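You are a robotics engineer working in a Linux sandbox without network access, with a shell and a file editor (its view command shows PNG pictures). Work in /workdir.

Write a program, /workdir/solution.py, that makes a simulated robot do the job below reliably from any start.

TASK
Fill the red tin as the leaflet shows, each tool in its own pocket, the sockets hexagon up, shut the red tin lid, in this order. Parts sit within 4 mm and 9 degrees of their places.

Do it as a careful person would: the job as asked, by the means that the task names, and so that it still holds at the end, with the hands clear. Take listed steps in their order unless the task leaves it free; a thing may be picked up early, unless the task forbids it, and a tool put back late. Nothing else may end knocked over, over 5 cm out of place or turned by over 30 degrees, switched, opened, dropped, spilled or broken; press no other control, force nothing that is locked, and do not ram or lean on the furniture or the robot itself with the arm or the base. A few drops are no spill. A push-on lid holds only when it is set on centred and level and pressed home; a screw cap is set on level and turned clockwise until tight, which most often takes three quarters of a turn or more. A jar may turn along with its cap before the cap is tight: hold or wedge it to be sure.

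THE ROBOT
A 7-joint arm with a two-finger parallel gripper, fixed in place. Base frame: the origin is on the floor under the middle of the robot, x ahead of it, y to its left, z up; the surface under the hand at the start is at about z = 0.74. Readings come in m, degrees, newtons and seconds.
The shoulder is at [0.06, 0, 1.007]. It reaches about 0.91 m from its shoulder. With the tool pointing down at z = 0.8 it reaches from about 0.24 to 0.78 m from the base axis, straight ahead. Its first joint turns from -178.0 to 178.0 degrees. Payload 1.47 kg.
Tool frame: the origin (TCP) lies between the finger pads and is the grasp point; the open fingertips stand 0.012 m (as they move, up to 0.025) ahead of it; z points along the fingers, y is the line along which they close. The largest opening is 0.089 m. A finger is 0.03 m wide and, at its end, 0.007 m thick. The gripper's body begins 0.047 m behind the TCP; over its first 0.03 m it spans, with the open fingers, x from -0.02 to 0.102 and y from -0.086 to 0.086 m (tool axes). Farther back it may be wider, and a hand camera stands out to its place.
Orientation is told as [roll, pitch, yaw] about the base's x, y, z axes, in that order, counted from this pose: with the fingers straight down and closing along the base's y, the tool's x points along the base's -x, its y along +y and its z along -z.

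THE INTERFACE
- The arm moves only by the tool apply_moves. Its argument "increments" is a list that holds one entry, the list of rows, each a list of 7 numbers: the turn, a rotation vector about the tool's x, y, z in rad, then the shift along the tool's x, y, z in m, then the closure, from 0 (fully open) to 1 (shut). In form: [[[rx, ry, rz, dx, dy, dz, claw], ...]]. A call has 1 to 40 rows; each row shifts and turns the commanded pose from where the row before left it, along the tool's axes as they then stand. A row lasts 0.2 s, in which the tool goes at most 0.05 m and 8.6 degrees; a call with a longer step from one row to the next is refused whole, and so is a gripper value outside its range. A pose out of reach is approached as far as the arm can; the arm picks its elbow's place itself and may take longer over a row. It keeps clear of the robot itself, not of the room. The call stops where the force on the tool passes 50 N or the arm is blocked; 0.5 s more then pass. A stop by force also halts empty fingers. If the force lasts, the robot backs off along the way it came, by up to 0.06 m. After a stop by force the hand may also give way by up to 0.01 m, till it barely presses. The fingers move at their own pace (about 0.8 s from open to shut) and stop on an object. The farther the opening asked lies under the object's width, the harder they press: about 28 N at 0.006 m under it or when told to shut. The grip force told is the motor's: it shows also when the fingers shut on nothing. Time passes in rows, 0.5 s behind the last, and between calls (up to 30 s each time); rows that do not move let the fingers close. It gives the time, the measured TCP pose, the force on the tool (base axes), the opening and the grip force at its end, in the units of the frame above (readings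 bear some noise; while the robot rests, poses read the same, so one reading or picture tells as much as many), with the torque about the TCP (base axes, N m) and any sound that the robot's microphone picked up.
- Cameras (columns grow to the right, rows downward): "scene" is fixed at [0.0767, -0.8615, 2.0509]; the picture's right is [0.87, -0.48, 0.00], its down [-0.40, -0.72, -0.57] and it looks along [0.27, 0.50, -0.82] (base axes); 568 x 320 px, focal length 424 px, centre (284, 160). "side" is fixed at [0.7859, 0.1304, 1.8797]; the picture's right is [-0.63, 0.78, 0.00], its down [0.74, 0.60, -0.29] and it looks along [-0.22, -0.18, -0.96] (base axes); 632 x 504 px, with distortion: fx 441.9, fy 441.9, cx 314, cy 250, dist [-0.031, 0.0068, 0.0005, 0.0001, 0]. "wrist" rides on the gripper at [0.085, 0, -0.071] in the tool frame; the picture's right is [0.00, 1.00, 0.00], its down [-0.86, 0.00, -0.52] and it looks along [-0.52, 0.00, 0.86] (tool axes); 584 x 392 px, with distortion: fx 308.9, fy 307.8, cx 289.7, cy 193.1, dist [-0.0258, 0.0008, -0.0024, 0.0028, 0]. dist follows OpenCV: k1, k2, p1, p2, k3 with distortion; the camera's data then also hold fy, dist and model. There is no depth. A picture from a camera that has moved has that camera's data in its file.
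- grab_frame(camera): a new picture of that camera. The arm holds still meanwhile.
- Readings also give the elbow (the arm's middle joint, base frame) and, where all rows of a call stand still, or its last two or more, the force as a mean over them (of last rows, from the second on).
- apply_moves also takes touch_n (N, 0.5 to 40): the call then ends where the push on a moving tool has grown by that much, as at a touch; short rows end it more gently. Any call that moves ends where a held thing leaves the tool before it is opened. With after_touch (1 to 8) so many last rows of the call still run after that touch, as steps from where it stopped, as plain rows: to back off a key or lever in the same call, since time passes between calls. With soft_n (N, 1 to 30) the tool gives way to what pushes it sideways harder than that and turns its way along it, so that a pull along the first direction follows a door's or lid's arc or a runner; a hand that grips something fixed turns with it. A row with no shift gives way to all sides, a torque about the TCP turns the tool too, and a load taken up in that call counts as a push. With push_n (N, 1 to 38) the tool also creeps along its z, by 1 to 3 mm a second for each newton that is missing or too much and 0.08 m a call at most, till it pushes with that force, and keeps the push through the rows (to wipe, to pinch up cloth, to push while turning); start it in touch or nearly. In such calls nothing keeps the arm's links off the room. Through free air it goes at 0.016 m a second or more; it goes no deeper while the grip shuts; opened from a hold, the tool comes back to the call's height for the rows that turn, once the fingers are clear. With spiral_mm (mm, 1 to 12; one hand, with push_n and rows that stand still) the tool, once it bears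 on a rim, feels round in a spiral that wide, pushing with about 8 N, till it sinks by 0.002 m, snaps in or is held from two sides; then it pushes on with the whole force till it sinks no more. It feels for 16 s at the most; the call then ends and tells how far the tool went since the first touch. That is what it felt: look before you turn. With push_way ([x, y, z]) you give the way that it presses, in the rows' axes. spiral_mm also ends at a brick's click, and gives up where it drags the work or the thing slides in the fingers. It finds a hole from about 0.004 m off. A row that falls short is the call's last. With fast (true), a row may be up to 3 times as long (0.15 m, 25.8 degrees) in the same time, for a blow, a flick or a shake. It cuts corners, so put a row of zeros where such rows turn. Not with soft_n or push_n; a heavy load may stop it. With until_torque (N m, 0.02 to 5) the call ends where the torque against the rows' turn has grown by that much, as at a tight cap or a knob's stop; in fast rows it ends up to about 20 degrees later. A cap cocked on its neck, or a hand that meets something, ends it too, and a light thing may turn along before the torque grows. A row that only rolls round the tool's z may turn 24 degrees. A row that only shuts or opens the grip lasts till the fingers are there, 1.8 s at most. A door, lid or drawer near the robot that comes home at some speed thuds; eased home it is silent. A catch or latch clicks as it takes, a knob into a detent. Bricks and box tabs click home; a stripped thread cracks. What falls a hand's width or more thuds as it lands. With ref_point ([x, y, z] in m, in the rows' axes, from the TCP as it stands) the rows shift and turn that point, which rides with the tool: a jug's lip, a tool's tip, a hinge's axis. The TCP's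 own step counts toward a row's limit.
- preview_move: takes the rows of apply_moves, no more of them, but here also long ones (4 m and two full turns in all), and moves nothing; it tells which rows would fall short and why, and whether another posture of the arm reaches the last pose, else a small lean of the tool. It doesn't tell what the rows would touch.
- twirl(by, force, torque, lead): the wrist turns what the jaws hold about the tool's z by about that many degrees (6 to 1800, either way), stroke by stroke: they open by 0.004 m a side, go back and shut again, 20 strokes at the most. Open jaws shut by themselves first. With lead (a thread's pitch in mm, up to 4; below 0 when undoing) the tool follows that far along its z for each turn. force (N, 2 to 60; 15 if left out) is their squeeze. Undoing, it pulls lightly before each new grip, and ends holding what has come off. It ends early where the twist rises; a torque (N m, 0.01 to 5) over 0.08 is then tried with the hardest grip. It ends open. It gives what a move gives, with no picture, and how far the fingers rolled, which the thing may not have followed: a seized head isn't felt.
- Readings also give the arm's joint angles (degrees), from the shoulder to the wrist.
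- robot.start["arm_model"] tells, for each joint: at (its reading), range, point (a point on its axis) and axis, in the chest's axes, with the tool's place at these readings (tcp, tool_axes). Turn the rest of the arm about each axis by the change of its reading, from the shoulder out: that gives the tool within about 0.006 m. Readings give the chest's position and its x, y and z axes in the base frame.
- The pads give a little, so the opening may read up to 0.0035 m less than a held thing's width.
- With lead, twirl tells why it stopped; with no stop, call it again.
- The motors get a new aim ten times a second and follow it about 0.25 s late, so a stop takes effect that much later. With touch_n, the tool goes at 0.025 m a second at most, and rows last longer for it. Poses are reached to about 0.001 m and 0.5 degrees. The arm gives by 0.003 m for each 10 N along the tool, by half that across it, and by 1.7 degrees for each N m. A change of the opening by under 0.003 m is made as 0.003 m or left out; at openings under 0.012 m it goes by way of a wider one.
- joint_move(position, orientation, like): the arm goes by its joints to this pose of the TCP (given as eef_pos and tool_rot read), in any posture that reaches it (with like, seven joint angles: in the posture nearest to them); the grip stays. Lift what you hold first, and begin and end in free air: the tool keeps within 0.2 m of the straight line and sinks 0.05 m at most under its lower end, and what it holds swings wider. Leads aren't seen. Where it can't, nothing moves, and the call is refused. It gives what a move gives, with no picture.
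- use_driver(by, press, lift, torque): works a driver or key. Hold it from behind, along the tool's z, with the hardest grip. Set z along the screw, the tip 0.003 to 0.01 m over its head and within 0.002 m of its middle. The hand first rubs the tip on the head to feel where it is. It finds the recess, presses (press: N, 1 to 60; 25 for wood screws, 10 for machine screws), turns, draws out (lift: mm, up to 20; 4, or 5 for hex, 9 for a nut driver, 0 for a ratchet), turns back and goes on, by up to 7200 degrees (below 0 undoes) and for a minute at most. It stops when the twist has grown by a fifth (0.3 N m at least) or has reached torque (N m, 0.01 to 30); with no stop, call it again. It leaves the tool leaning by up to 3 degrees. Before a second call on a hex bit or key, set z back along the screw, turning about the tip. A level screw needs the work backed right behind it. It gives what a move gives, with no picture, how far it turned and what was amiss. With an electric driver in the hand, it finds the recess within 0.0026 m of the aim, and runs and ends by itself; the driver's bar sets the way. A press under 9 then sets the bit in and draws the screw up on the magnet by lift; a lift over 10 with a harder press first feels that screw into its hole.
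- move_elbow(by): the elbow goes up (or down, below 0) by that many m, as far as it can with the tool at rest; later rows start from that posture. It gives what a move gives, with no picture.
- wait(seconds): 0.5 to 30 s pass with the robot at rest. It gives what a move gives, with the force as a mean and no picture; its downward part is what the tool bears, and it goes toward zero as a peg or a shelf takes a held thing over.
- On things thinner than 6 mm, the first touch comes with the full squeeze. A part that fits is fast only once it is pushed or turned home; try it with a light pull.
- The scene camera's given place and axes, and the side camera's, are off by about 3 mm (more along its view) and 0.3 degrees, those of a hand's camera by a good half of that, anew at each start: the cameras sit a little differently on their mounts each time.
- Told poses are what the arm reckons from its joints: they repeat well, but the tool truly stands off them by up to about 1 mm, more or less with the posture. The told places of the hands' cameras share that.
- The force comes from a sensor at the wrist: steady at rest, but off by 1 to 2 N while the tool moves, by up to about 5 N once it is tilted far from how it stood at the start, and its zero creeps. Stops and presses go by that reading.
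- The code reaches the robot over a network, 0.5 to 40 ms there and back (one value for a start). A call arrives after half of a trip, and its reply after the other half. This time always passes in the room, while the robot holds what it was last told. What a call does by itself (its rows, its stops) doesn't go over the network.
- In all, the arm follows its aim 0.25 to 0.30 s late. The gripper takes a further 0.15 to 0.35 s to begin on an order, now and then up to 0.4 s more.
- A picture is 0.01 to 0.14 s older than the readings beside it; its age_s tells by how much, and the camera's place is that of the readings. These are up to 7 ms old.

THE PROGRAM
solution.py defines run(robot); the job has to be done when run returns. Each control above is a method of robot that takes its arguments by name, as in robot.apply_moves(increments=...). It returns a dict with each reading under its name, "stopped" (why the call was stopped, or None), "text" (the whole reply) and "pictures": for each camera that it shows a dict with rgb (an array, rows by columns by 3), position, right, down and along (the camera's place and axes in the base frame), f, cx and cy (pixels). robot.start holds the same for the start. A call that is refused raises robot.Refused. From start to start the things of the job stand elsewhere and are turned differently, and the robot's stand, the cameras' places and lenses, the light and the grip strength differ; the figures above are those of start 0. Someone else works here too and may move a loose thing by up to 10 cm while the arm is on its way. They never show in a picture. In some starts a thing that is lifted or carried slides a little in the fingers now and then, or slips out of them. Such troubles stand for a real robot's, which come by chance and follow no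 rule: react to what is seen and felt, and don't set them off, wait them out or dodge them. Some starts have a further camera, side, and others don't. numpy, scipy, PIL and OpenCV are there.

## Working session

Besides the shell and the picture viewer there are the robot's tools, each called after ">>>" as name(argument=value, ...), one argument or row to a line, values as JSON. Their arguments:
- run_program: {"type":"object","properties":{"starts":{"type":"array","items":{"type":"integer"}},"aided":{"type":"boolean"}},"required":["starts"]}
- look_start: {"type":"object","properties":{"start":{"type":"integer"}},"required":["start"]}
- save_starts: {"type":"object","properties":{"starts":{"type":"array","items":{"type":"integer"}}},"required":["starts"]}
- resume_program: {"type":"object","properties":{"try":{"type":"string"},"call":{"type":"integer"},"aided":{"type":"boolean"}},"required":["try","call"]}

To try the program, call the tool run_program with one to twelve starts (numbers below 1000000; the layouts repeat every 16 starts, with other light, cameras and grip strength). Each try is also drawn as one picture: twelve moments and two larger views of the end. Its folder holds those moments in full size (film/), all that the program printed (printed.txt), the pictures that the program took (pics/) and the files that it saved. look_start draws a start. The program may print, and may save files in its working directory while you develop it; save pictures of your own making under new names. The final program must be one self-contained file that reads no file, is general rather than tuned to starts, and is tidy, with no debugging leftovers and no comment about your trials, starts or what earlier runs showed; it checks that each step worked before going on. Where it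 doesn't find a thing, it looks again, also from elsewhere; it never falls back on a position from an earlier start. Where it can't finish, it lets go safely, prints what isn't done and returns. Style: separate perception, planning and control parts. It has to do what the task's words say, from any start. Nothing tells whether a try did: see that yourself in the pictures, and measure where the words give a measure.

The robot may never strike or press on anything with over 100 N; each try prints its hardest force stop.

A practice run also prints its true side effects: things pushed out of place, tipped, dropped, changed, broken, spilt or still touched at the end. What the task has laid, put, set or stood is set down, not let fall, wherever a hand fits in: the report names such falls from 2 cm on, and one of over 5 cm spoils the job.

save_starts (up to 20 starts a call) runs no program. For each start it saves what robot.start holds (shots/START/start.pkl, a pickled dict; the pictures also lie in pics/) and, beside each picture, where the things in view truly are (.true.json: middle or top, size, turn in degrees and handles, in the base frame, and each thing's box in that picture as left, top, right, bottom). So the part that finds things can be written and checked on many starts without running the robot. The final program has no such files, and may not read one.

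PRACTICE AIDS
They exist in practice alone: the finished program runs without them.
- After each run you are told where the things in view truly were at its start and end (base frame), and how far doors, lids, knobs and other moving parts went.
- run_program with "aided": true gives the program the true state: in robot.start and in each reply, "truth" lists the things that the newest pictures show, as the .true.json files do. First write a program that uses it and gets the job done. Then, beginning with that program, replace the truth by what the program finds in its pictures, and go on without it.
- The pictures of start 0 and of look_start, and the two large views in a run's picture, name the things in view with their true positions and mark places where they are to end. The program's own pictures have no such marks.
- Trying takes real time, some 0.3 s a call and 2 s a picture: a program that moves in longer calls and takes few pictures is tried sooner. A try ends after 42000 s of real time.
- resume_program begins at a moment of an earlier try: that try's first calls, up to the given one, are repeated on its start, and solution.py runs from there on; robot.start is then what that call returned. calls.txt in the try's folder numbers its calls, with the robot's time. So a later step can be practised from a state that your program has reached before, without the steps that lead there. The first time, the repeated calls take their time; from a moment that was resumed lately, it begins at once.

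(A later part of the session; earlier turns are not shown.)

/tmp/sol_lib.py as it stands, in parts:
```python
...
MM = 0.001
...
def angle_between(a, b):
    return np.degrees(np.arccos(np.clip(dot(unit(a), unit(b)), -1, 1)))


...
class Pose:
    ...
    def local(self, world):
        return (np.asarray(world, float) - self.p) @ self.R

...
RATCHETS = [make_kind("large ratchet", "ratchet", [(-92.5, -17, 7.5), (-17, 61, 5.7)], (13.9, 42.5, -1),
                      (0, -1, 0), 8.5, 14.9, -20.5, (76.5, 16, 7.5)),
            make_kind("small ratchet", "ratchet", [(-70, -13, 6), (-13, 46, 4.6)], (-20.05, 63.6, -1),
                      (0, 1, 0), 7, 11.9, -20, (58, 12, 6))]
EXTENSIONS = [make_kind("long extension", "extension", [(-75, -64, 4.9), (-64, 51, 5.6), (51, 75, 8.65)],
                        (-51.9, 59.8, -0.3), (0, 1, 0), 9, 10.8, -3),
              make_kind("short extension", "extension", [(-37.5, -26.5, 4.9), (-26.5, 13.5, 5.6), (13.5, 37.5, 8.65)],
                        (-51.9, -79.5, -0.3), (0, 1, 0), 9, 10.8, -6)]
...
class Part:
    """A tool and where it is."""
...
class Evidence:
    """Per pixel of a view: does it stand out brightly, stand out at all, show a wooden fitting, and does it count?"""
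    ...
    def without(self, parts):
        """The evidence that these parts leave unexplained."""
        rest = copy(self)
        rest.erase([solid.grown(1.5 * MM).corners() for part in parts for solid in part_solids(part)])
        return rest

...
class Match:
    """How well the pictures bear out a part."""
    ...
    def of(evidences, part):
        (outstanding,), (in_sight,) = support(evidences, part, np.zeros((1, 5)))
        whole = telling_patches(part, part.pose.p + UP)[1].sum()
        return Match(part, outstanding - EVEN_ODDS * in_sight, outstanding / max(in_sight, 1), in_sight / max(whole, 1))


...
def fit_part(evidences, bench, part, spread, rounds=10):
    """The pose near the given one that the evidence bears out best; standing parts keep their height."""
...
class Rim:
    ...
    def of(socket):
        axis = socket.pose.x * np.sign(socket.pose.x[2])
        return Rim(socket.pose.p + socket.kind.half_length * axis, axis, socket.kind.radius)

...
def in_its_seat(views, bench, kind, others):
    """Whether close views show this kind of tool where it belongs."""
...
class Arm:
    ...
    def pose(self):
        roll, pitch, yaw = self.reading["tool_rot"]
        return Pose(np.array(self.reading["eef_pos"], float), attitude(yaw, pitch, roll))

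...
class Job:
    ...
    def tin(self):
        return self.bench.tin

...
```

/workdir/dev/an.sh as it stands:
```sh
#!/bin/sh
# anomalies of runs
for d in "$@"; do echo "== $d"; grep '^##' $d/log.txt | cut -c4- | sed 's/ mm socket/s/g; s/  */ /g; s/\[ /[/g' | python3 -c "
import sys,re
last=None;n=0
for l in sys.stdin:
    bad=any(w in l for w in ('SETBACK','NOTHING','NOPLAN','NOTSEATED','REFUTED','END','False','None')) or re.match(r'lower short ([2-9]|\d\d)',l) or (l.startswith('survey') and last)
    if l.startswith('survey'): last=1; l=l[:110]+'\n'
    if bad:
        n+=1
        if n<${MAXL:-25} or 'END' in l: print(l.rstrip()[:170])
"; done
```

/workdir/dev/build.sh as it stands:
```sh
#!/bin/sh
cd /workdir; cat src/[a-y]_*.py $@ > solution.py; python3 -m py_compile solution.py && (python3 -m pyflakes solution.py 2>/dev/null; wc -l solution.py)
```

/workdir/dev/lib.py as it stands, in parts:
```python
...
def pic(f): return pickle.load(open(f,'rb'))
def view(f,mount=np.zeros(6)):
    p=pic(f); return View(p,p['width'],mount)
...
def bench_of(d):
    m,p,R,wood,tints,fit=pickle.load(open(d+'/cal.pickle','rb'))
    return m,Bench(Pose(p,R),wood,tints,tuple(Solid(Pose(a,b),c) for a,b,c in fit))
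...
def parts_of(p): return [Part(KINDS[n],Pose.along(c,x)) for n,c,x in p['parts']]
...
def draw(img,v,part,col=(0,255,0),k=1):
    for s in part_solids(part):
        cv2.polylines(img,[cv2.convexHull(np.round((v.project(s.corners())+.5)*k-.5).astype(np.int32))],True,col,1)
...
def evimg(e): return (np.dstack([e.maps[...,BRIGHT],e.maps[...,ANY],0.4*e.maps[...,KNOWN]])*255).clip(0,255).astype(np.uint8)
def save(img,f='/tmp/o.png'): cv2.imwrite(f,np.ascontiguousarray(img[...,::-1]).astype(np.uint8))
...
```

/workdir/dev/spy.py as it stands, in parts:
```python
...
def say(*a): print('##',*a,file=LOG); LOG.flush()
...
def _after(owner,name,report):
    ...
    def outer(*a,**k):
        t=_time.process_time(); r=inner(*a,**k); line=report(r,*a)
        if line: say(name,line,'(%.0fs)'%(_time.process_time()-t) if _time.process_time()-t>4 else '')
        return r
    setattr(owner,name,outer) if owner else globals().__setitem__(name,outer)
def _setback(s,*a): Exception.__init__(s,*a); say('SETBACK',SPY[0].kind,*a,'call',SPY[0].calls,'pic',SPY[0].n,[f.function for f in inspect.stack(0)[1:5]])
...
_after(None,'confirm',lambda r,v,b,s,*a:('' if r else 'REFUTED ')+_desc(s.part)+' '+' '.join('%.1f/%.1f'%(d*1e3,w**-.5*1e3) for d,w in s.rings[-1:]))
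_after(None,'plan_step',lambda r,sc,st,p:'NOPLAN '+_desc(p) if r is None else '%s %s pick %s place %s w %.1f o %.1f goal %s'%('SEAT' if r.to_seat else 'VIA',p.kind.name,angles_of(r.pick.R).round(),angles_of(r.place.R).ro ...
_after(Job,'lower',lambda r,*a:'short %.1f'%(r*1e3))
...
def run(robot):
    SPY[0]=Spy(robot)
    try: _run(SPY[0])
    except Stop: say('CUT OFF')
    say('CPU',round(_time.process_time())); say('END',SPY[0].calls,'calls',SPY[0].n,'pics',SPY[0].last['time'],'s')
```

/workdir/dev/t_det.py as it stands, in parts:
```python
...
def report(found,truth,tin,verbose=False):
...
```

```bash
cd /workdir && python3 - <<'E'
s=open('/workdir/dev/spy.py').read()
s=s.replace("lambda r,sc,st,p:","lambda r,sc,st,p,*a:").replace("r=inner(*a,**k); line=report(r,*a)\n","r=inner(*a,**k)\n        try: line=report(r,*a)\n        except Exception as e: line='REPORT FAILED %r'%e\n")
s=s.replace("    except Stop: say('CUT OFF')\n","    except Stop: say('CUT OFF')\n    except Exception:\n        import traceback; say('CRASH',traceback.format_exc()[-900:].replace('\\n',' | '))\n")
open('/workdir/dev/spy.py','w').write(s)
E
sed -i "s/'END','False','None')/'END','False','None','CRASH','CUT OFF','REPORT')/; s/print(l.rstrip()\[:170\])/print(l.rstrip()[:1000 if 'CRASH' in l else 170])/" dev/an.sh
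grep -h -e '^## study' -e '^## survey' runs/017*/log.txt | sed 's/^## //; s/ mm socket/s/g; s/  */ /g; s/\[ /[/g; s/ax \[0.0, 0.0, 1.0\]//; s/yaw.*tilt//; s/study //' | cut -c1-120; dev/build.sh dev/spy.py
```

```text
survey 19 loose, 19 missing, rough: large rat[26 -198]; small rat[15 -251]; long exte[-172 -251]; 19 mm soc[-31 391]; sh
3 views 15s [170.8 171.5 -2.3]  | true 15s e [0.1 0.6 -0.4]  0 18.6/0.7 18.8/0.2 19.8/0.7 
3 views 10s [10.5 177.8 -2.3]  | true 11s e [-0.2 0.2 -0.4]  0 14.5/0.1 14.5/0.1 14.5/0.1 
3 views 11s [53.6 230. -2.3]  | true 12s e [0. 0.3 -0.4]  0 15.6/0.5 15.6/0.1 15.4/0.1 
3 views 17s [-112.4 239.1 -14.3]  | true 17s e [0. -0.3 -0.4]  0 21.5/0.3 21.5/0.1 21.3/0.1 
3 views 22s [176.5 268.4 -2.3]  | true 22s e [-0. 0.4 -0.4]  0 27.7/1.1 27.5/0.1 27.7/0.1 
3 views 10s [-96.9 304.7 -2.3]  | true 10s e [-0.3 0.3 -0.4]  0 13.3/0.1 13.3/0.1 13.3/0.1 
3 views 13s [-130.8 325.6 -14.3]  | true 13s e [-0.1 0.2 -0.4]  0 16.6/0.1 16.6/0.1 16.4/0.2 
4 views 19s [-30.5 390.4 -16.5] ax [0.02, 1.0, -0.0] | true 19s e [0.3 -0.2 -0.6]  90 
3 views 14s [-107.1 407.5 -14.3]  | true 14s e [-0.3 0.1 -0.4]  0 18.0/0.1 17.6/0.2 17.4/0.4 
survey 19 loose, 19 missing, rough: large rat[26 -199]; long exte[12 -294]; small rat[14 -252]; 22 mm soc[57 290]; 19 mm
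3 views 13s [-121. 50.8 -14.3]  | true 13s e [0.1 0.2 -0.2]  0 16.6/0.1 16.4/0.1 16.4/0.1 
3 views 15s [194.2 165. -3.8]  | true 15s e [0.3 -0. -1.6]  0 19.6/0.5 19.0/0.2 19.6/1.7 
3 views 11s [27.8 178. -2.3]  | true 11s e [-0. 0.2 -0.2]  0 14.5/0.1 14.5/0.1 14.3/0.1 
3 views 12s [194.7 255.2 -2.3]  | true 12s e [-0. 0.2 -0.2]  0 15.5/0.2 15.5/0.1 15.3/0.1 
3 views 22s [56.5 290.2 -2.3]  | true 22s e [-0.2 0.4 -0.2]  0 26.8/0.2 27.2/0.2 27.2/0.2 
3 views 19s [-17.3 292.1 -2.3]  | true 19s e [-0. 0.3 -0.2]  0 23.6/0.3 23.8/0.2 23.8/0.2 
3 views 17s [-3.3 348. -2.3]  | true 17s e [0. 0.2 -0.2]  0 21.3/0.1 21.3/0.2 21.1/0.3 
3 views 14s [-109.4 364.7 -14.3]  | true 14s e [0. 0.1 -0.2]  0 17.9/0.1 17.9/0.1 17.1/0.3 
3 views 10s [-71.4 381.9 -14.3]  | true 10s e [-0. 0.2 -0.2]  0 13.5/0.1 13.5/0.1 13.1/0.1 
survey 19 loose, 19 missing, rough: large rat[26 -199]; long exte[12 -295]; small rat[14 -252]; 22 mm soc[177 293]; 19 m
3 views 13s [-8.1 175.2 -2.3]  | true 13s e [-0.4 0. -0.7]  0 16.6/0.1 16.6/0.1 16.4/0.1 
3 views 19s [-97.3 203.1 -2.3]  | true 19s e [-0.5 0.1 -0.7]  0 23.9/0.1 23.7/0.2 23.7/0.2 
3 views 15s [180.9 209.4 -2.3]  | true 15s e [-0.4 0.1 -0.7]  0 18.5/0.2 18.9/0.2 19.1/0.1 
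3 views 11s [15. 216.2 -2.3]  | true 11s e [-0.3 0. -0.7]  0 14.4/0.1 14.4/0.1 14.2/0.1 
3 views 10s [-129.3 265. -14.3]  | true 10s e [-0.5 -0.1 -0.7]  0 13.3/0.1 13.5/0.1 13.3/0.1 
3 views 22s [177. 293.3 -2.3]  | true 22s e [-0.2 -0.1 -0.7]  0 26.9/0.5 27.5/0.1 27.5/0.2 
3 views 12s [102.1 297. -2.3]  | true 12s e [-0.1 -0.2 -0.7]  0 15.0/0.2 15.4/0.3 15.4/0.1 
3 views 17s [3.8 324.9 -2.3]  | true 17s e [-0.4 -0.3 -0.7]  0 21.3/0.2 21.3/0.4 21.5/0.1 
3 views 14s [-58.2 373.2 -14.3]  | true 14s e [-0.3 0.1 -0.7]  0 17.9/0.1 17.9/0.1 17.5/0.4 
3 views red bit [136.7 275.1 -0.3]  | true orange bit e [-0.5 -0.2 -0.7]  0 
3 views red bit [136.9 305.2 -0.3]  | true white bit e [-0.2 -0.1 -0.7]  0 
survey 19 loose, 19 missing, rough: large rat[26 -200]; small rat[14 -252]; long exte[-120 -164]; short ext[-39 -395]; 1
3 views 11s [198.7 184. -2.3]  | true 11s e [0.3 0.6 -0.3]  0 14.4/0.3 14.8/0.1 14.4/0.1 
3 views 15s [63.2 209.1 -2.3]  | true 15s e [-0.2 0.6 -0.3]  0 18.4/0.2 19.0/0.4 19.0/0.1 
3 views 19s [-96.6 239.3 -2.3]  | true 19s e [0. 0.7 -0.3]  0 23.4/0.3 23.6/0.2 23.8/0.5 
3 views 10s [-73.5 296.1 -2.3]  | true 10s e [0.1 0.6 -0.3]  0 13.3/0.1 13.3/0.1 13.3/0.1 
3 views 17s [3.5 325.1 -2.3]  | true 17s e [0.1 0.6 -0.3]  0 21.0/0.2 21.4/0.2 21.4/0.3 
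3 views 22s [187.6 339.4 -2.3]  | true 22s e [0.1 1. -0.3]  0 26.6/0.1 27.4/0.7 27.6/0.2 
3 views 12s [76.7 344.2 -2.3]  | true 12s e [0.2 0.8 -0.3]  0 15.4/0.1 15.4/0.1 15.6/0.1 
3 views 14s [-55.5 381. -14.3]  | true 14s e [0.1 0.5 -0.3]  0 17.8/0.1 17.6/0.1 17.8/0.3 
4 views 11s [-7.2 392.7 -20.2] ax [0.05, 1.0, -0.0] | true 13s e [0.4 1.2 -0.2]  90 
2005 solution.py
```

>>> run_program(
  starts=[68,71,75],
  aided=true,
)

```text
start 68: the program ran to its end; ended at 1256 s after 705 calls; force stops 0; side effects: none; picture: runs/018_start68/film.png
truly, at the start (base frame, m): twenty-two millimetre chrome socket middle [0.782, 0.086, 0.767], turned -90.0 degrees; nineteen millimetre chrome socket middle [0.575, 0.209, 0.753], turned 179.0 degrees; seventeen millimetre chrome socket middle [0.493, 0.058, 0.755], turned 153.0 degrees; fifteen millimetre chrome socket middle [0.776, -0.011, 0.767], turned -169.0 degrees; fourteen millimetre chrome socket middle [0.499, 0.226, 0.755], turned 171.0 degrees; thirteen millimetre chrome socket middle [0.475, 0.144, 0.755], turned -125.0 degrees; twelve millimetre chrome socket middle [0.659, 0.048, 0.767], turned 79.0 degrees; eleven millimetre chrome socket middle [0.616, -0.004, 0.767], turned -103.0 degrees; ten millimetre chrome socket middle [0.509, 0.123, 0.767], turned 6.0 degrees; red cross bit middle [0.742, 0.033, 0.769], turned -90.0 degrees; yellow hex bit middle [0.742, 0.153, 0.769], turned -90.0 degrees; green star bit middle [0.742, 0.063, 0.769], turned -90.0 degrees; blue flat bit middle [0.742, 0.003, 0.769], turned -90.0 degrees; orange square bit middle [0.742, 0.093, 0.769], turned -90.0 degrees; white triangle bit middle [0.742, 0.123, 0.769], turned -90.0 degrees; large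 knurled ratchet middle [0.631, -0.382, 0.771], turned 0.0 degrees
truly, at the end (base frame, m): twenty-two millimetre chrome socket middle [0.662, -0.062, 0.772], turned -75.0 degrees; nineteen millimetre chrome socket middle [0.663, -0.1, 0.772], turned 157.0 degrees; seventeen millimetre chrome socket middle [0.663, -0.135, 0.772], turned 153.0 degrees; fifteen millimetre chrome socket middle [0.664, -0.167, 0.772], turned -169.0 degrees; fourteen millimetre chrome socket middle [0.663, -0.197, 0.772], turned 171.0 degrees; thirteen millimetre chrome socket middle [0.663, -0.227, 0.772], turned -169.0 degrees; twelve millimetre chrome socket middle [0.663, -0.254, 0.772], turned 79.0 degrees; eleven millimetre chrome socket middle [0.663, -0.282, 0.772], turned -119.0 degrees; ten millimetre chrome socket middle [0.663, -0.309, 0.772], turned 6.0 degrees; large knurled ratchet middle [0.62, -0.139, 0.775], turned -90.0 degrees; small knurled ratchet middle [0.585, -0.118, 0.776], turned 90.0 degrees; long chrome extension middle [0.553, -0.122, 0.769], turned -90.0 degrees; short chrome extension middle [0.553, -0.261, 0.769], turned -89.0 degrees; red tin lid middle [0.605, -0.182, 0.791], turned to -0.0 degrees (shut 0.0, open 130.0); red tin middle [0.605, -0.182, 0.762], turned -90.0 degrees; grey work board middle [0.667, -0.182, 0.752], turned -90.0 degrees
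truly, parts that move: red tin lid turns from 0 (shut) to 130 (open) degrees: 130 at the start, -0 to 130 on the way, -0 at the end

start 71: the program ran to its end; ended at 1461 s after 834 calls; force stops 0; side effects: none; picture: runs/018_start71/film.png
truly, at the start (base frame, m): twenty-two millimetre chrome socket middle [0.612, 0.208, 0.767], turned -54.0 degrees; nineteen millimetre chrome socket middle [0.538, 0.21, 0.767], turned 92.0 degrees; seventeen millimetre chrome socket middle [0.552, 0.266, 0.767], turned 83.0 degrees; fifteen millimetre chrome socket middle [0.749, 0.083, 0.767], turned 15.0 degrees; fourteen millimetre chrome socket middle [0.446, 0.283, 0.755], turned -30.0 degrees; thirteen millimetre chrome socket middle [0.434, -0.031, 0.755], turned 144.0 degrees; twelve millimetre chrome socket middle [0.75, 0.173, 0.767], turned 23.0 degrees; eleven millimetre chrome socket middle [0.583, 0.096, 0.767], turned -32.0 degrees; ten millimetre chrome socket middle [0.484, 0.3, 0.755], turned -120.0 degrees; red cross bit middle [0.692, 0.133, 0.769], turned -90.0 degrees; yellow hex bit middle [0.692, 0.253, 0.769], turned -90.0 degrees; green star bit middle [0.692, 0.163, 0.769], turned -90.0 degrees; blue flat bit middle [0.692, 0.103, 0.769], turned -90.0 degrees; orange square bit middle [0.692, 0.193, 0.769], turned -90.0 degrees; white triangle bit middle [0.692, 0.223, 0.769], turned -90.0 degrees; large knurled ratchet middle [0.581, -0.282, 0.771], turned 0.0 degrees
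truly, at the end (base frame, m): twenty-two millimetre chrome socket middle [0.613, 0.038, 0.772], turned -54.0 degrees; nineteen millimetre chrome socket middle [0.614, 0.0, 0.772], turned 92.0 degrees; seventeen millimetre chrome socket middle [0.614, -0.034, 0.772], turned 83.0 degrees; fifteen millimetre chrome socket middle [0.613, -0.066, 0.772], turned 15.0 degrees; fourteen millimetre chrome socket middle [0.613, -0.098, 0.772], turned 16.0 degrees; thirteen millimetre chrome socket middle [0.613, -0.127, 0.772], turned 144.0 degrees; twelve millimetre chrome socket middle [0.613, -0.155, 0.772], turned 18.0 degrees; eleven millimetre chrome socket middle [0.613, -0.182, 0.772], turned -62.0 degrees; ten millimetre chrome socket middle [0.613, -0.208, 0.772], turned -120.0 degrees; large knurled ratchet middle [0.57, -0.038, 0.775], turned -90.0 degrees; small knurled ratchet middle [0.535, -0.019, 0.776], turned 90.0 degrees; long chrome extension middle [0.503, -0.023, 0.769], turned -90.0 degrees; short chrome extension middle [0.503, -0.162, 0.769], turned -90.0 degrees; red tin lid middle [0.555, -0.082, 0.791], turned to -0.0 degrees (shut 0.0, open 130.0); red tin middle [0.555, -0.082, 0.762], turned -90.0 degrees; grey work board middle [0.617, -0.082, 0.752], turned -90.0 degrees
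truly, parts that move: red tin lid turns from 0 (shut) to 130 (open) degrees: 130 at the start, -0 to 130 on the way, -0 at the end

start 75: the program ran to its end; ended at 1422 s after 805 calls; force stops 0; side effects: none; picture: runs/018_start75/film.png
truly, at the start (base frame, m): twenty-two millimetre chrome socket middle [0.793, 0.207, 0.767], turned -36.0 degrees; nineteen millimetre chrome socket middle [0.509, 0.107, 0.767], turned 159.0 degrees; seventeen millimetre chrome socket middle [0.609, 0.193, 0.767], turned -90.0 degrees; fifteen millimetre chrome socket middle [0.669, 0.077, 0.767], turned -90.0 degrees; fourteen millimetre chrome socket middle [0.55, 0.249, 0.755], turned -126.0 degrees; thirteen millimetre chrome socket middle [0.598, 0.26, 0.749], turned 177.0 degrees; twelve millimetre chrome socket middle [0.682, 0.212, 0.767], turned 92.0 degrees; eleven millimetre chrome socket middle [0.804, 0.052, 0.767], turned -5.0 degrees; ten millimetre chrome socket middle [0.532, 0.164, 0.767], turned -58.0 degrees; yellow hex bit middle [0.742, 0.203, 0.769], turned -90.0 degrees; blue flat bit middle [0.742, 0.053, 0.769], turned -90.0 degrees; large knurled ratchet middle [0.631, -0.332, 0.771], turned 0.0 degrees; small knurled ratchet middle [0.619, -0.384, 0.772], turned 0.0 degrees; long chrome extension middle [0.485, -0.295, 0.747], turned 79.0 degrees; short chrome extension middle [0.566, -0.526, 0.747], turned 1.0 degrees; red tin lid middle [0.753, -0.132, 0.822], turned to 130.0 degrees (shut 0.0, open 130.0)
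truly, at the end (base frame, m): twenty-two millimetre chrome socket middle [0.663, -0.013, 0.772], turned -37.0 degrees; nineteen millimetre chrome socket middle [0.663, -0.05, 0.772], turned 159.0 degrees; seventeen millimetre chrome socket middle [0.663, -0.085, 0.772], turned -90.0 degrees; fifteen millimetre chrome socket middle [0.663, -0.117, 0.772], turned -90.0 degrees; fourteen millimetre chrome socket middle [0.664, -0.148, 0.772], turned -122.0 degrees; thirteen millimetre chrome socket middle [0.663, -0.176, 0.772], turned 1.0 degrees; twelve millimetre chrome socket middle [0.663, -0.205, 0.772], turned 92.0 degrees; eleven millimetre chrome socket middle [0.663, -0.233, 0.772], turned -5.0 degrees; ten millimetre chrome socket middle [0.663, -0.259, 0.772], turned -58.0 degrees; large knurled ratchet middle [0.62, -0.089, 0.777], turned -90.0 degrees; small knurled ratchet middle [0.586, -0.068, 0.776], turned 90.0 degrees; long chrome extension middle [0.553, -0.072, 0.769], turned -90.0 degrees; short chrome extension middle [0.553, -0.212, 0.769], turned -90.0 degrees; red tin lid middle [0.605, -0.132, 0.791], turned to -0.0 degrees (shut 0.0, open 130.0); red tin middle [0.605, -0.132, 0.762], turned -90.0 degrees; grey work board middle [0.667, -0.132, 0.752], turned -90.0 degrees
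truly, parts that move: red tin lid turns from 0 (shut) to 130 (open) degrees: 130 at the start, -0 to 130 on the way, -0 at the end
```

```bash
cd /workdir; dev/an.sh runs/018*; grep -h -e lid -e CPU runs/018*/log.txt | grep '^##' | tr '\n' ' '
```

```text
== runs/018_start68
lower short 11.0
lower short 8.9
lower short 8.9
lower short 7.6
lower short 8.9
in_its_seat NOTSEATED checkseat large ratchet [13.9 42.5 -1. ] ax [0.0, -1.0, 0.0] | true large ratchet e [-1.2 -0.1 -7.2] yaw -90.0 tilt 0
survey 4 loose, 4 missing, rough: small rat[14 -252]; long exte[-173 -251]; short ext[-71 -394]; large rat[15
END 705 calls 191 pics 1256.4 s
== runs/018_start71
SETBACK 15mmsocke the fingers met something on their way to the tool call 179 pic 60 ['pick_up', 'carry_out', 'put_away', '_put2']
SETBACK 12mmsocke the arm fell short of its way (stopped in row 4: the held thing left the tool; the commanded pose is now the measured one) call 283 pic 80 ['travel', 'g
survey 13 loose, 13 missing, rough: large rat[25 -199]; long exte[12 -294]; small rat[14 -252]; short ext[-31
confirm REFUTED 12s [195.7 255.5 -2.3] ax [0.0, 0.0, 1.0] | true 12s e [9.9 -57.5 -0.3] yaw 18.0 tilt 0 15.5/0.1
SETBACK 12mmsocke the tool is no longer where it was seen call 328 pic 98 ['pick_up', 'carry_out', 'put_away', '_put2']
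study 3 views NOTHING at [195.7 255.5 -2.3]
survey 13 loose, 13 missing, rough: large rat[25 -199]; long exte[12 -294]; small rat[14 -252]; short ext[-31
lower short 9.0
lower short 9.0
in_its_seat NOTSEATED checkseat large ratchet [13.9 42.5 -1. ] ax [-0.0, -1.0, 0.0] | true large ratchet e [-1.1 -1.3 -7. ] yaw -90.0 tilt 0
survey 4 loose, 4 missing, rough: long exte[12 -294]; small rat[14 -252]; short ext[-31 -375]; large rat[15 43
END 834 calls 234 pics 1460.6 s
== runs/018_start75
SETBACK 22mmsocke there is no clear way for the arm call 53 pic 20 ['go', 'look_at', 'look_closely', 'study']
lower short 10.2
lower short 10.5
lower short 9.3
lower short 8.8
lower short 9.1
in_its_seat NOTSEATED checkseat large ratchet [13.9 42.5 -1. ] ax [-0.0, -1.0, 0.0] | true large ratchet e [-0.3 -0.1 -8.9] yaw -90.0 tilt 1
survey 4 loose, 4 missing, rough: small rat[14 -252]; long exte[-120 -164]; short ext[-39 -395]; large rat[15
SETBACK shortexte the arm fell short of its way (stopped in row 13: the held thing left the tool; the commanded pose is now the measured one) call 643 pic 181 ['travel', 
survey 1 loose, 1 missing, rough: short ext[-25 -183] (5s)
in_its_seat NOTSEATED checktin large ratchet [13.9 42.5 -1. ] ax [-0.0, -1.0, 0.0] | true large ratchet e [-0.3 -0.1 -8.9] yaw -90.0 tilt 1
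in_its_seat NOTSEATED checkseat large ratchet [13.9 42.5 -1. ] ax [-0.0, -1.0, 0.0] | true large ratchet e [-0.3 -0.1 -8.9] yaw -90.0 tilt 1
survey 1 loose, 1 missing, rough: large rat[15 44] (6s)
END 805 calls 234 pics 1422.3 s
## lid_angle 130.0  ## swing_lid True  ## lid_angle 80.0  ## swing_lid True  ## lid_angle 0.0  ## press_lid True  ## CPU 79 ## lid_angle 130.0  ## swing_lid True  ## lid_angle 80.0  ## swing_lid True  ## lid_angle 0.0  ## press_lid True  ## CPU 102 ## lid_angle 130.0  ## swing_lid True  ## lid_angle 80.0  ## swing_lid True  ## lid_angle 0.0  ## press_lid True  ## CPU 97 
```

```bash
cd /workdir && cat > dev/sh.sh <<'E'
#!/bin/sh
# condensed ## log with picture numbers
grep -E '^##|pic ' $1/log.txt | sed 's/^## //; s/ mm socket/s/g; s/  */ /g; s/\[ /[/g; s/ax \[0.0, 0.0, 1.0\] //' | awk '/ pic /{if($2=="pic"){printf "p%s ",$3; next}} {print}' | cut -c1-${W:-190}
E
chmod +x dev/sh.sh; dev/sh.sh runs/018_start75 | grep -A400 'SEAT red bit' | grep -v -e '^p[0-9 p]*survey' | head -48; cat runs/018_start75/printed.txt | head
```

```text
plan_step SEAT red bit pick [-90. 0. 0.] place [-90. 0. 0.] w 6.8 o 18.8 goal [16. -78. 5.] 
p111 confirm red bit [136.3 215.2 -0.3] | true red bit e [0.2 0.5 -0.2] yaw -90.0 tilt 0 
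p112 relocate_tin [-0.3 0. -0.2] 
lower short -0.3 
p113 p114 in_its_seat checkseat red bit [16. -78. 5.] | true red bit e [0.7 0.4 0.1] yaw -90.0 tilt 0 
plan_step SEAT yellow bit pick [90. -6. 0.] place [90. -6. -0.] w 6.8 o 18.8 goal [16. -102. 5.] 
p115 confirm red bit [135.8 335.3 -0.3] | true yellow bit e [-0.2 0.6 -0.2] yaw -90.0 tilt 0 
p116 relocate_tin [-0.2 -0.3 -0.2] 
lower short 9.3 
lower short -0.8 
p117 p118 in_its_seat checkseat yellow bit [16. -102. 5.] | true yellow bit e [0.7 0.4 0.1] yaw -90.0 tilt 0 
plan_step SEAT green bit pick [-90. 0. 0.] place [-90. 0. 0.] w 6.8 o 18.8 goal [16. -126. 5.] 
p119 confirm red bit [136.2 245.2 -0.3] | true green bit e [0.1 0.5 -0.2] yaw -90.0 tilt 0 
p120 relocate_tin [-0.3 0.2 -0.3] 
lower short 8.8 
lower short -0.2 
p121 p122 in_its_seat checkseat green bit [16. -126. 5.] | true green bit e [0.7 -0.6 0.1] yaw -91.0 tilt 0 
plan_step SEAT blue bit pick [-90. 0. 0.] place [-90. 0. 0.] w 6.8 o 18.8 goal [-16. -78. 5.] 
p123 confirm red bit [136.3 185.5 -0.3] | true blue bit e [0.2 0.8 -0.2] yaw -90.0 tilt 0 
p124 relocate_tin [-0.6 0.1 0.2] 
lower short -1.0 
p125 p126 in_its_seat checkseat blue bit [-16. -78. 5.] | true blue bit e [0.7 0.4 0.1] yaw -90.0 tilt 0 
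plan_step SEAT orange bit pick [90. 0. 0.] place [90. 0. 0.] w 6.8 o 18.8 goal [-16. -102. 5.] 
p127 confirm red bit [136.1 275.3 -0.3] | true orange bit e [0. 0.6 -0.2] yaw -90.0 tilt 0 
p128 relocate_tin [-0.4 -0.3 -0. ] 
lower short -0.2 
p129 p130 in_its_seat checkseat orange bit [-16. -102. 5.] | true orange bit e [0.7 -0.6 0.1] yaw -90.0 tilt 0 
plan_step SEAT white bit pick [90. 0. 0.] place [90. 0. 0.] w 6.8 o 18.8 goal [-16. -126. 5.] 
p131 confirm red bit [136.1 305.5 -0.3] | true white bit e [0.1 0.8 -0.2] yaw -90.0 tilt 0 
p132 relocate_tin [-0.3 -0.5 0.2] 
lower short 9.1 
lower short -1.1 
p133 p134 in_its_seat checkseat white bit [-16. -126. 5.] | true white bit e [0.7 0.4 0.1] yaw -90.0 tilt 0 
p135 p136 p137 p138 study 4 views large ratchet [25. -199.4 -6.1] ax [1.0, -0.0, -0.0] | true large ratchet e [-0.3 1. -7.9] yaw 0.0 tilt 0 
plan_step SEAT large ratchet pick [180. -0. 0.] place [90. -0. 0.] w 15.0 o 27.0 goal [13.9 42.5 -1. ] 
p139 confirm large ratchet [25. -199.4 -6.1] ax [1.0, -0.0, -0.0] | true large ratchet e [-0.3 1. -7.9] yaw 0.0 tilt 0 
p140 relocate_tin [0.1 1. -0.5] 
lower short 1.9 
p141 p142 in_its_seat NOTSEATED checkseat large ratchet [13.9 42.5 -1. ] ax [-0.0, -1.0, 0.0] | true large ratchet e [-0.3 -0.1 -8.9] yaw -90.0 tilt 1 
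p157 p158 p159 p160 study 4 views large ratchet [15.3 43. 0.4] ax [-0.0, -1.0, -0.03] | true large ratchet e [1.1 0.4 -7.4] yaw -90.0 tilt 1 
p161 p162 p163 p164 study 4 views small ratchet [13.9 -251.9 -6.2] ax [1.0, -0.0, 0.0] | true small ratchet e [0.6 0.4 -9. ] yaw 0.0 tilt 0 
plan_step SEAT small ratchet pick [180. 0. -0.] place [-90. -0. 0.] w 12.0 o 24.0 goal [-20.1 63.6 -1. ] 
p165 confirm small ratchet [13.9 -251.9 -6.2] ax [1.0, -0.0, 0.0] | true small ratchet e [0.6 0.4 -9. ] yaw 0.0 tilt 0 
p166 relocate_tin [-0.3 0.3 0.2] 
lower short -1.4 
p167 p168 in_its_seat checkseat small ratchet [-20.1 63.6 -1. ] ax [0.0, 1.0, 0.0] | true small ratchet e [-0.2 0. -7.9] yaw 90.0 tilt 0 
p169 p170 p171 p172 study 4 views long extension [-120.3 -163.9 -22.4] ax [-0.2, -0.98, 0.03] | true long extension e [0.4 -0.4 -0.3] yaw 79.0 tilt 7 
plan_step SEAT long extension pick [-101. -2. 0.] place [90. 0. 0.] w 11.2 o 23.2 goal [-51.9 59.8 -0.3] 
```

```bash
cd /workdir && cat > dev/t_seat.py <<'E'
from lib import *
rows=[]
for d in sys.argv[1:]:
  m,b=bench_of(d)
  for tag,kind in (('largeratc',RATCHETS[0]),('smallratc',RATCHETS[1]),('longexten',EXTENSIONS[0]),('shortexte',EXTENSIONS[1])):
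    fs=sorted(glob.glob(d+f'/*_{tag}_checkseat.pkl'))[:2]
    for i in range(0,len(fs),2):
        vs=[view(f,m) for f in fs[i:i+2]]; others=[q for q in parts_of(pic(fs[i])) if q.kind is not kind]
        seated=Part(kind,b.tin@kind.seat); ev=[Evidence(v,b).without(others) for v in vs]
        mt=fit_part(ev,b,seated,2*MM); m0=Match.of(ev,seated)
        print(d[-2:],tag,round(mt.quality,2),round(m0.quality,2),round(mt.views,2),(b.tin.local(mt.part.pose.p)-kind.seat.p)*1e3,angle_between(mt.part.pose.x,seated.pose.x).round(1),in_its_seat(vs,b,kind,others))
        if i==0 and tag=='largeratc' and d==sys.argv[-1]:
            for v,e in zip(vs,ev):
                a=v.rgb.astype(np.uint8).copy(); c=evimg(e); draw(c,v,mt.part,(255,0,0)); rows.append(np.hstack([a,c]))
save(np.vstack(rows))
E
python3 dev/t_seat.py runs/018*
```

```text
68 largeratc 0.57 0.53 1.52 [ 1.61  0.92 -0.3 ] 2.6 False
68 smallratc 0.69 0.67 1.65 [ 0.61  0.88 -0.32] 2.2 True
68 longexten 0.69 0.68 1.66 [ 0.05 -0.29 -1.5 ] 0.9 True
68 shortexte 0.58 0.58 1.74 [ 0.12  0.03 -0.39] 0.9 True
71 largeratc 0.58 0.56 1.52 [1.24 1.71 1.1 ] 2.6 False
71 smallratc 0.71 0.69 1.66 [0.61 0.99 0.11] 1.6 True
71 longexten 0.72 0.71 1.67 [ 0.43 -0.11 -1.  ] 0.8 True
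71 shortexte 0.72 0.71 1.74 [ 0.14 -0.93 -0.05] 1.6 True
75 largeratc 0.65 0.61 1.5 [1.43 2.1  1.77] 4.4 False
75 smallratc 0.74 0.73 1.66 [ 0.39  1.89 -1.1 ] 1.1 True
75 longexten 0.77 0.75 1.65 [ 0.27  1.42 -1.06] 0.6 True
75 shortexte 0.75 0.75 1.74 [ 0.43 -0.37 -0.51] 1.4 True
```

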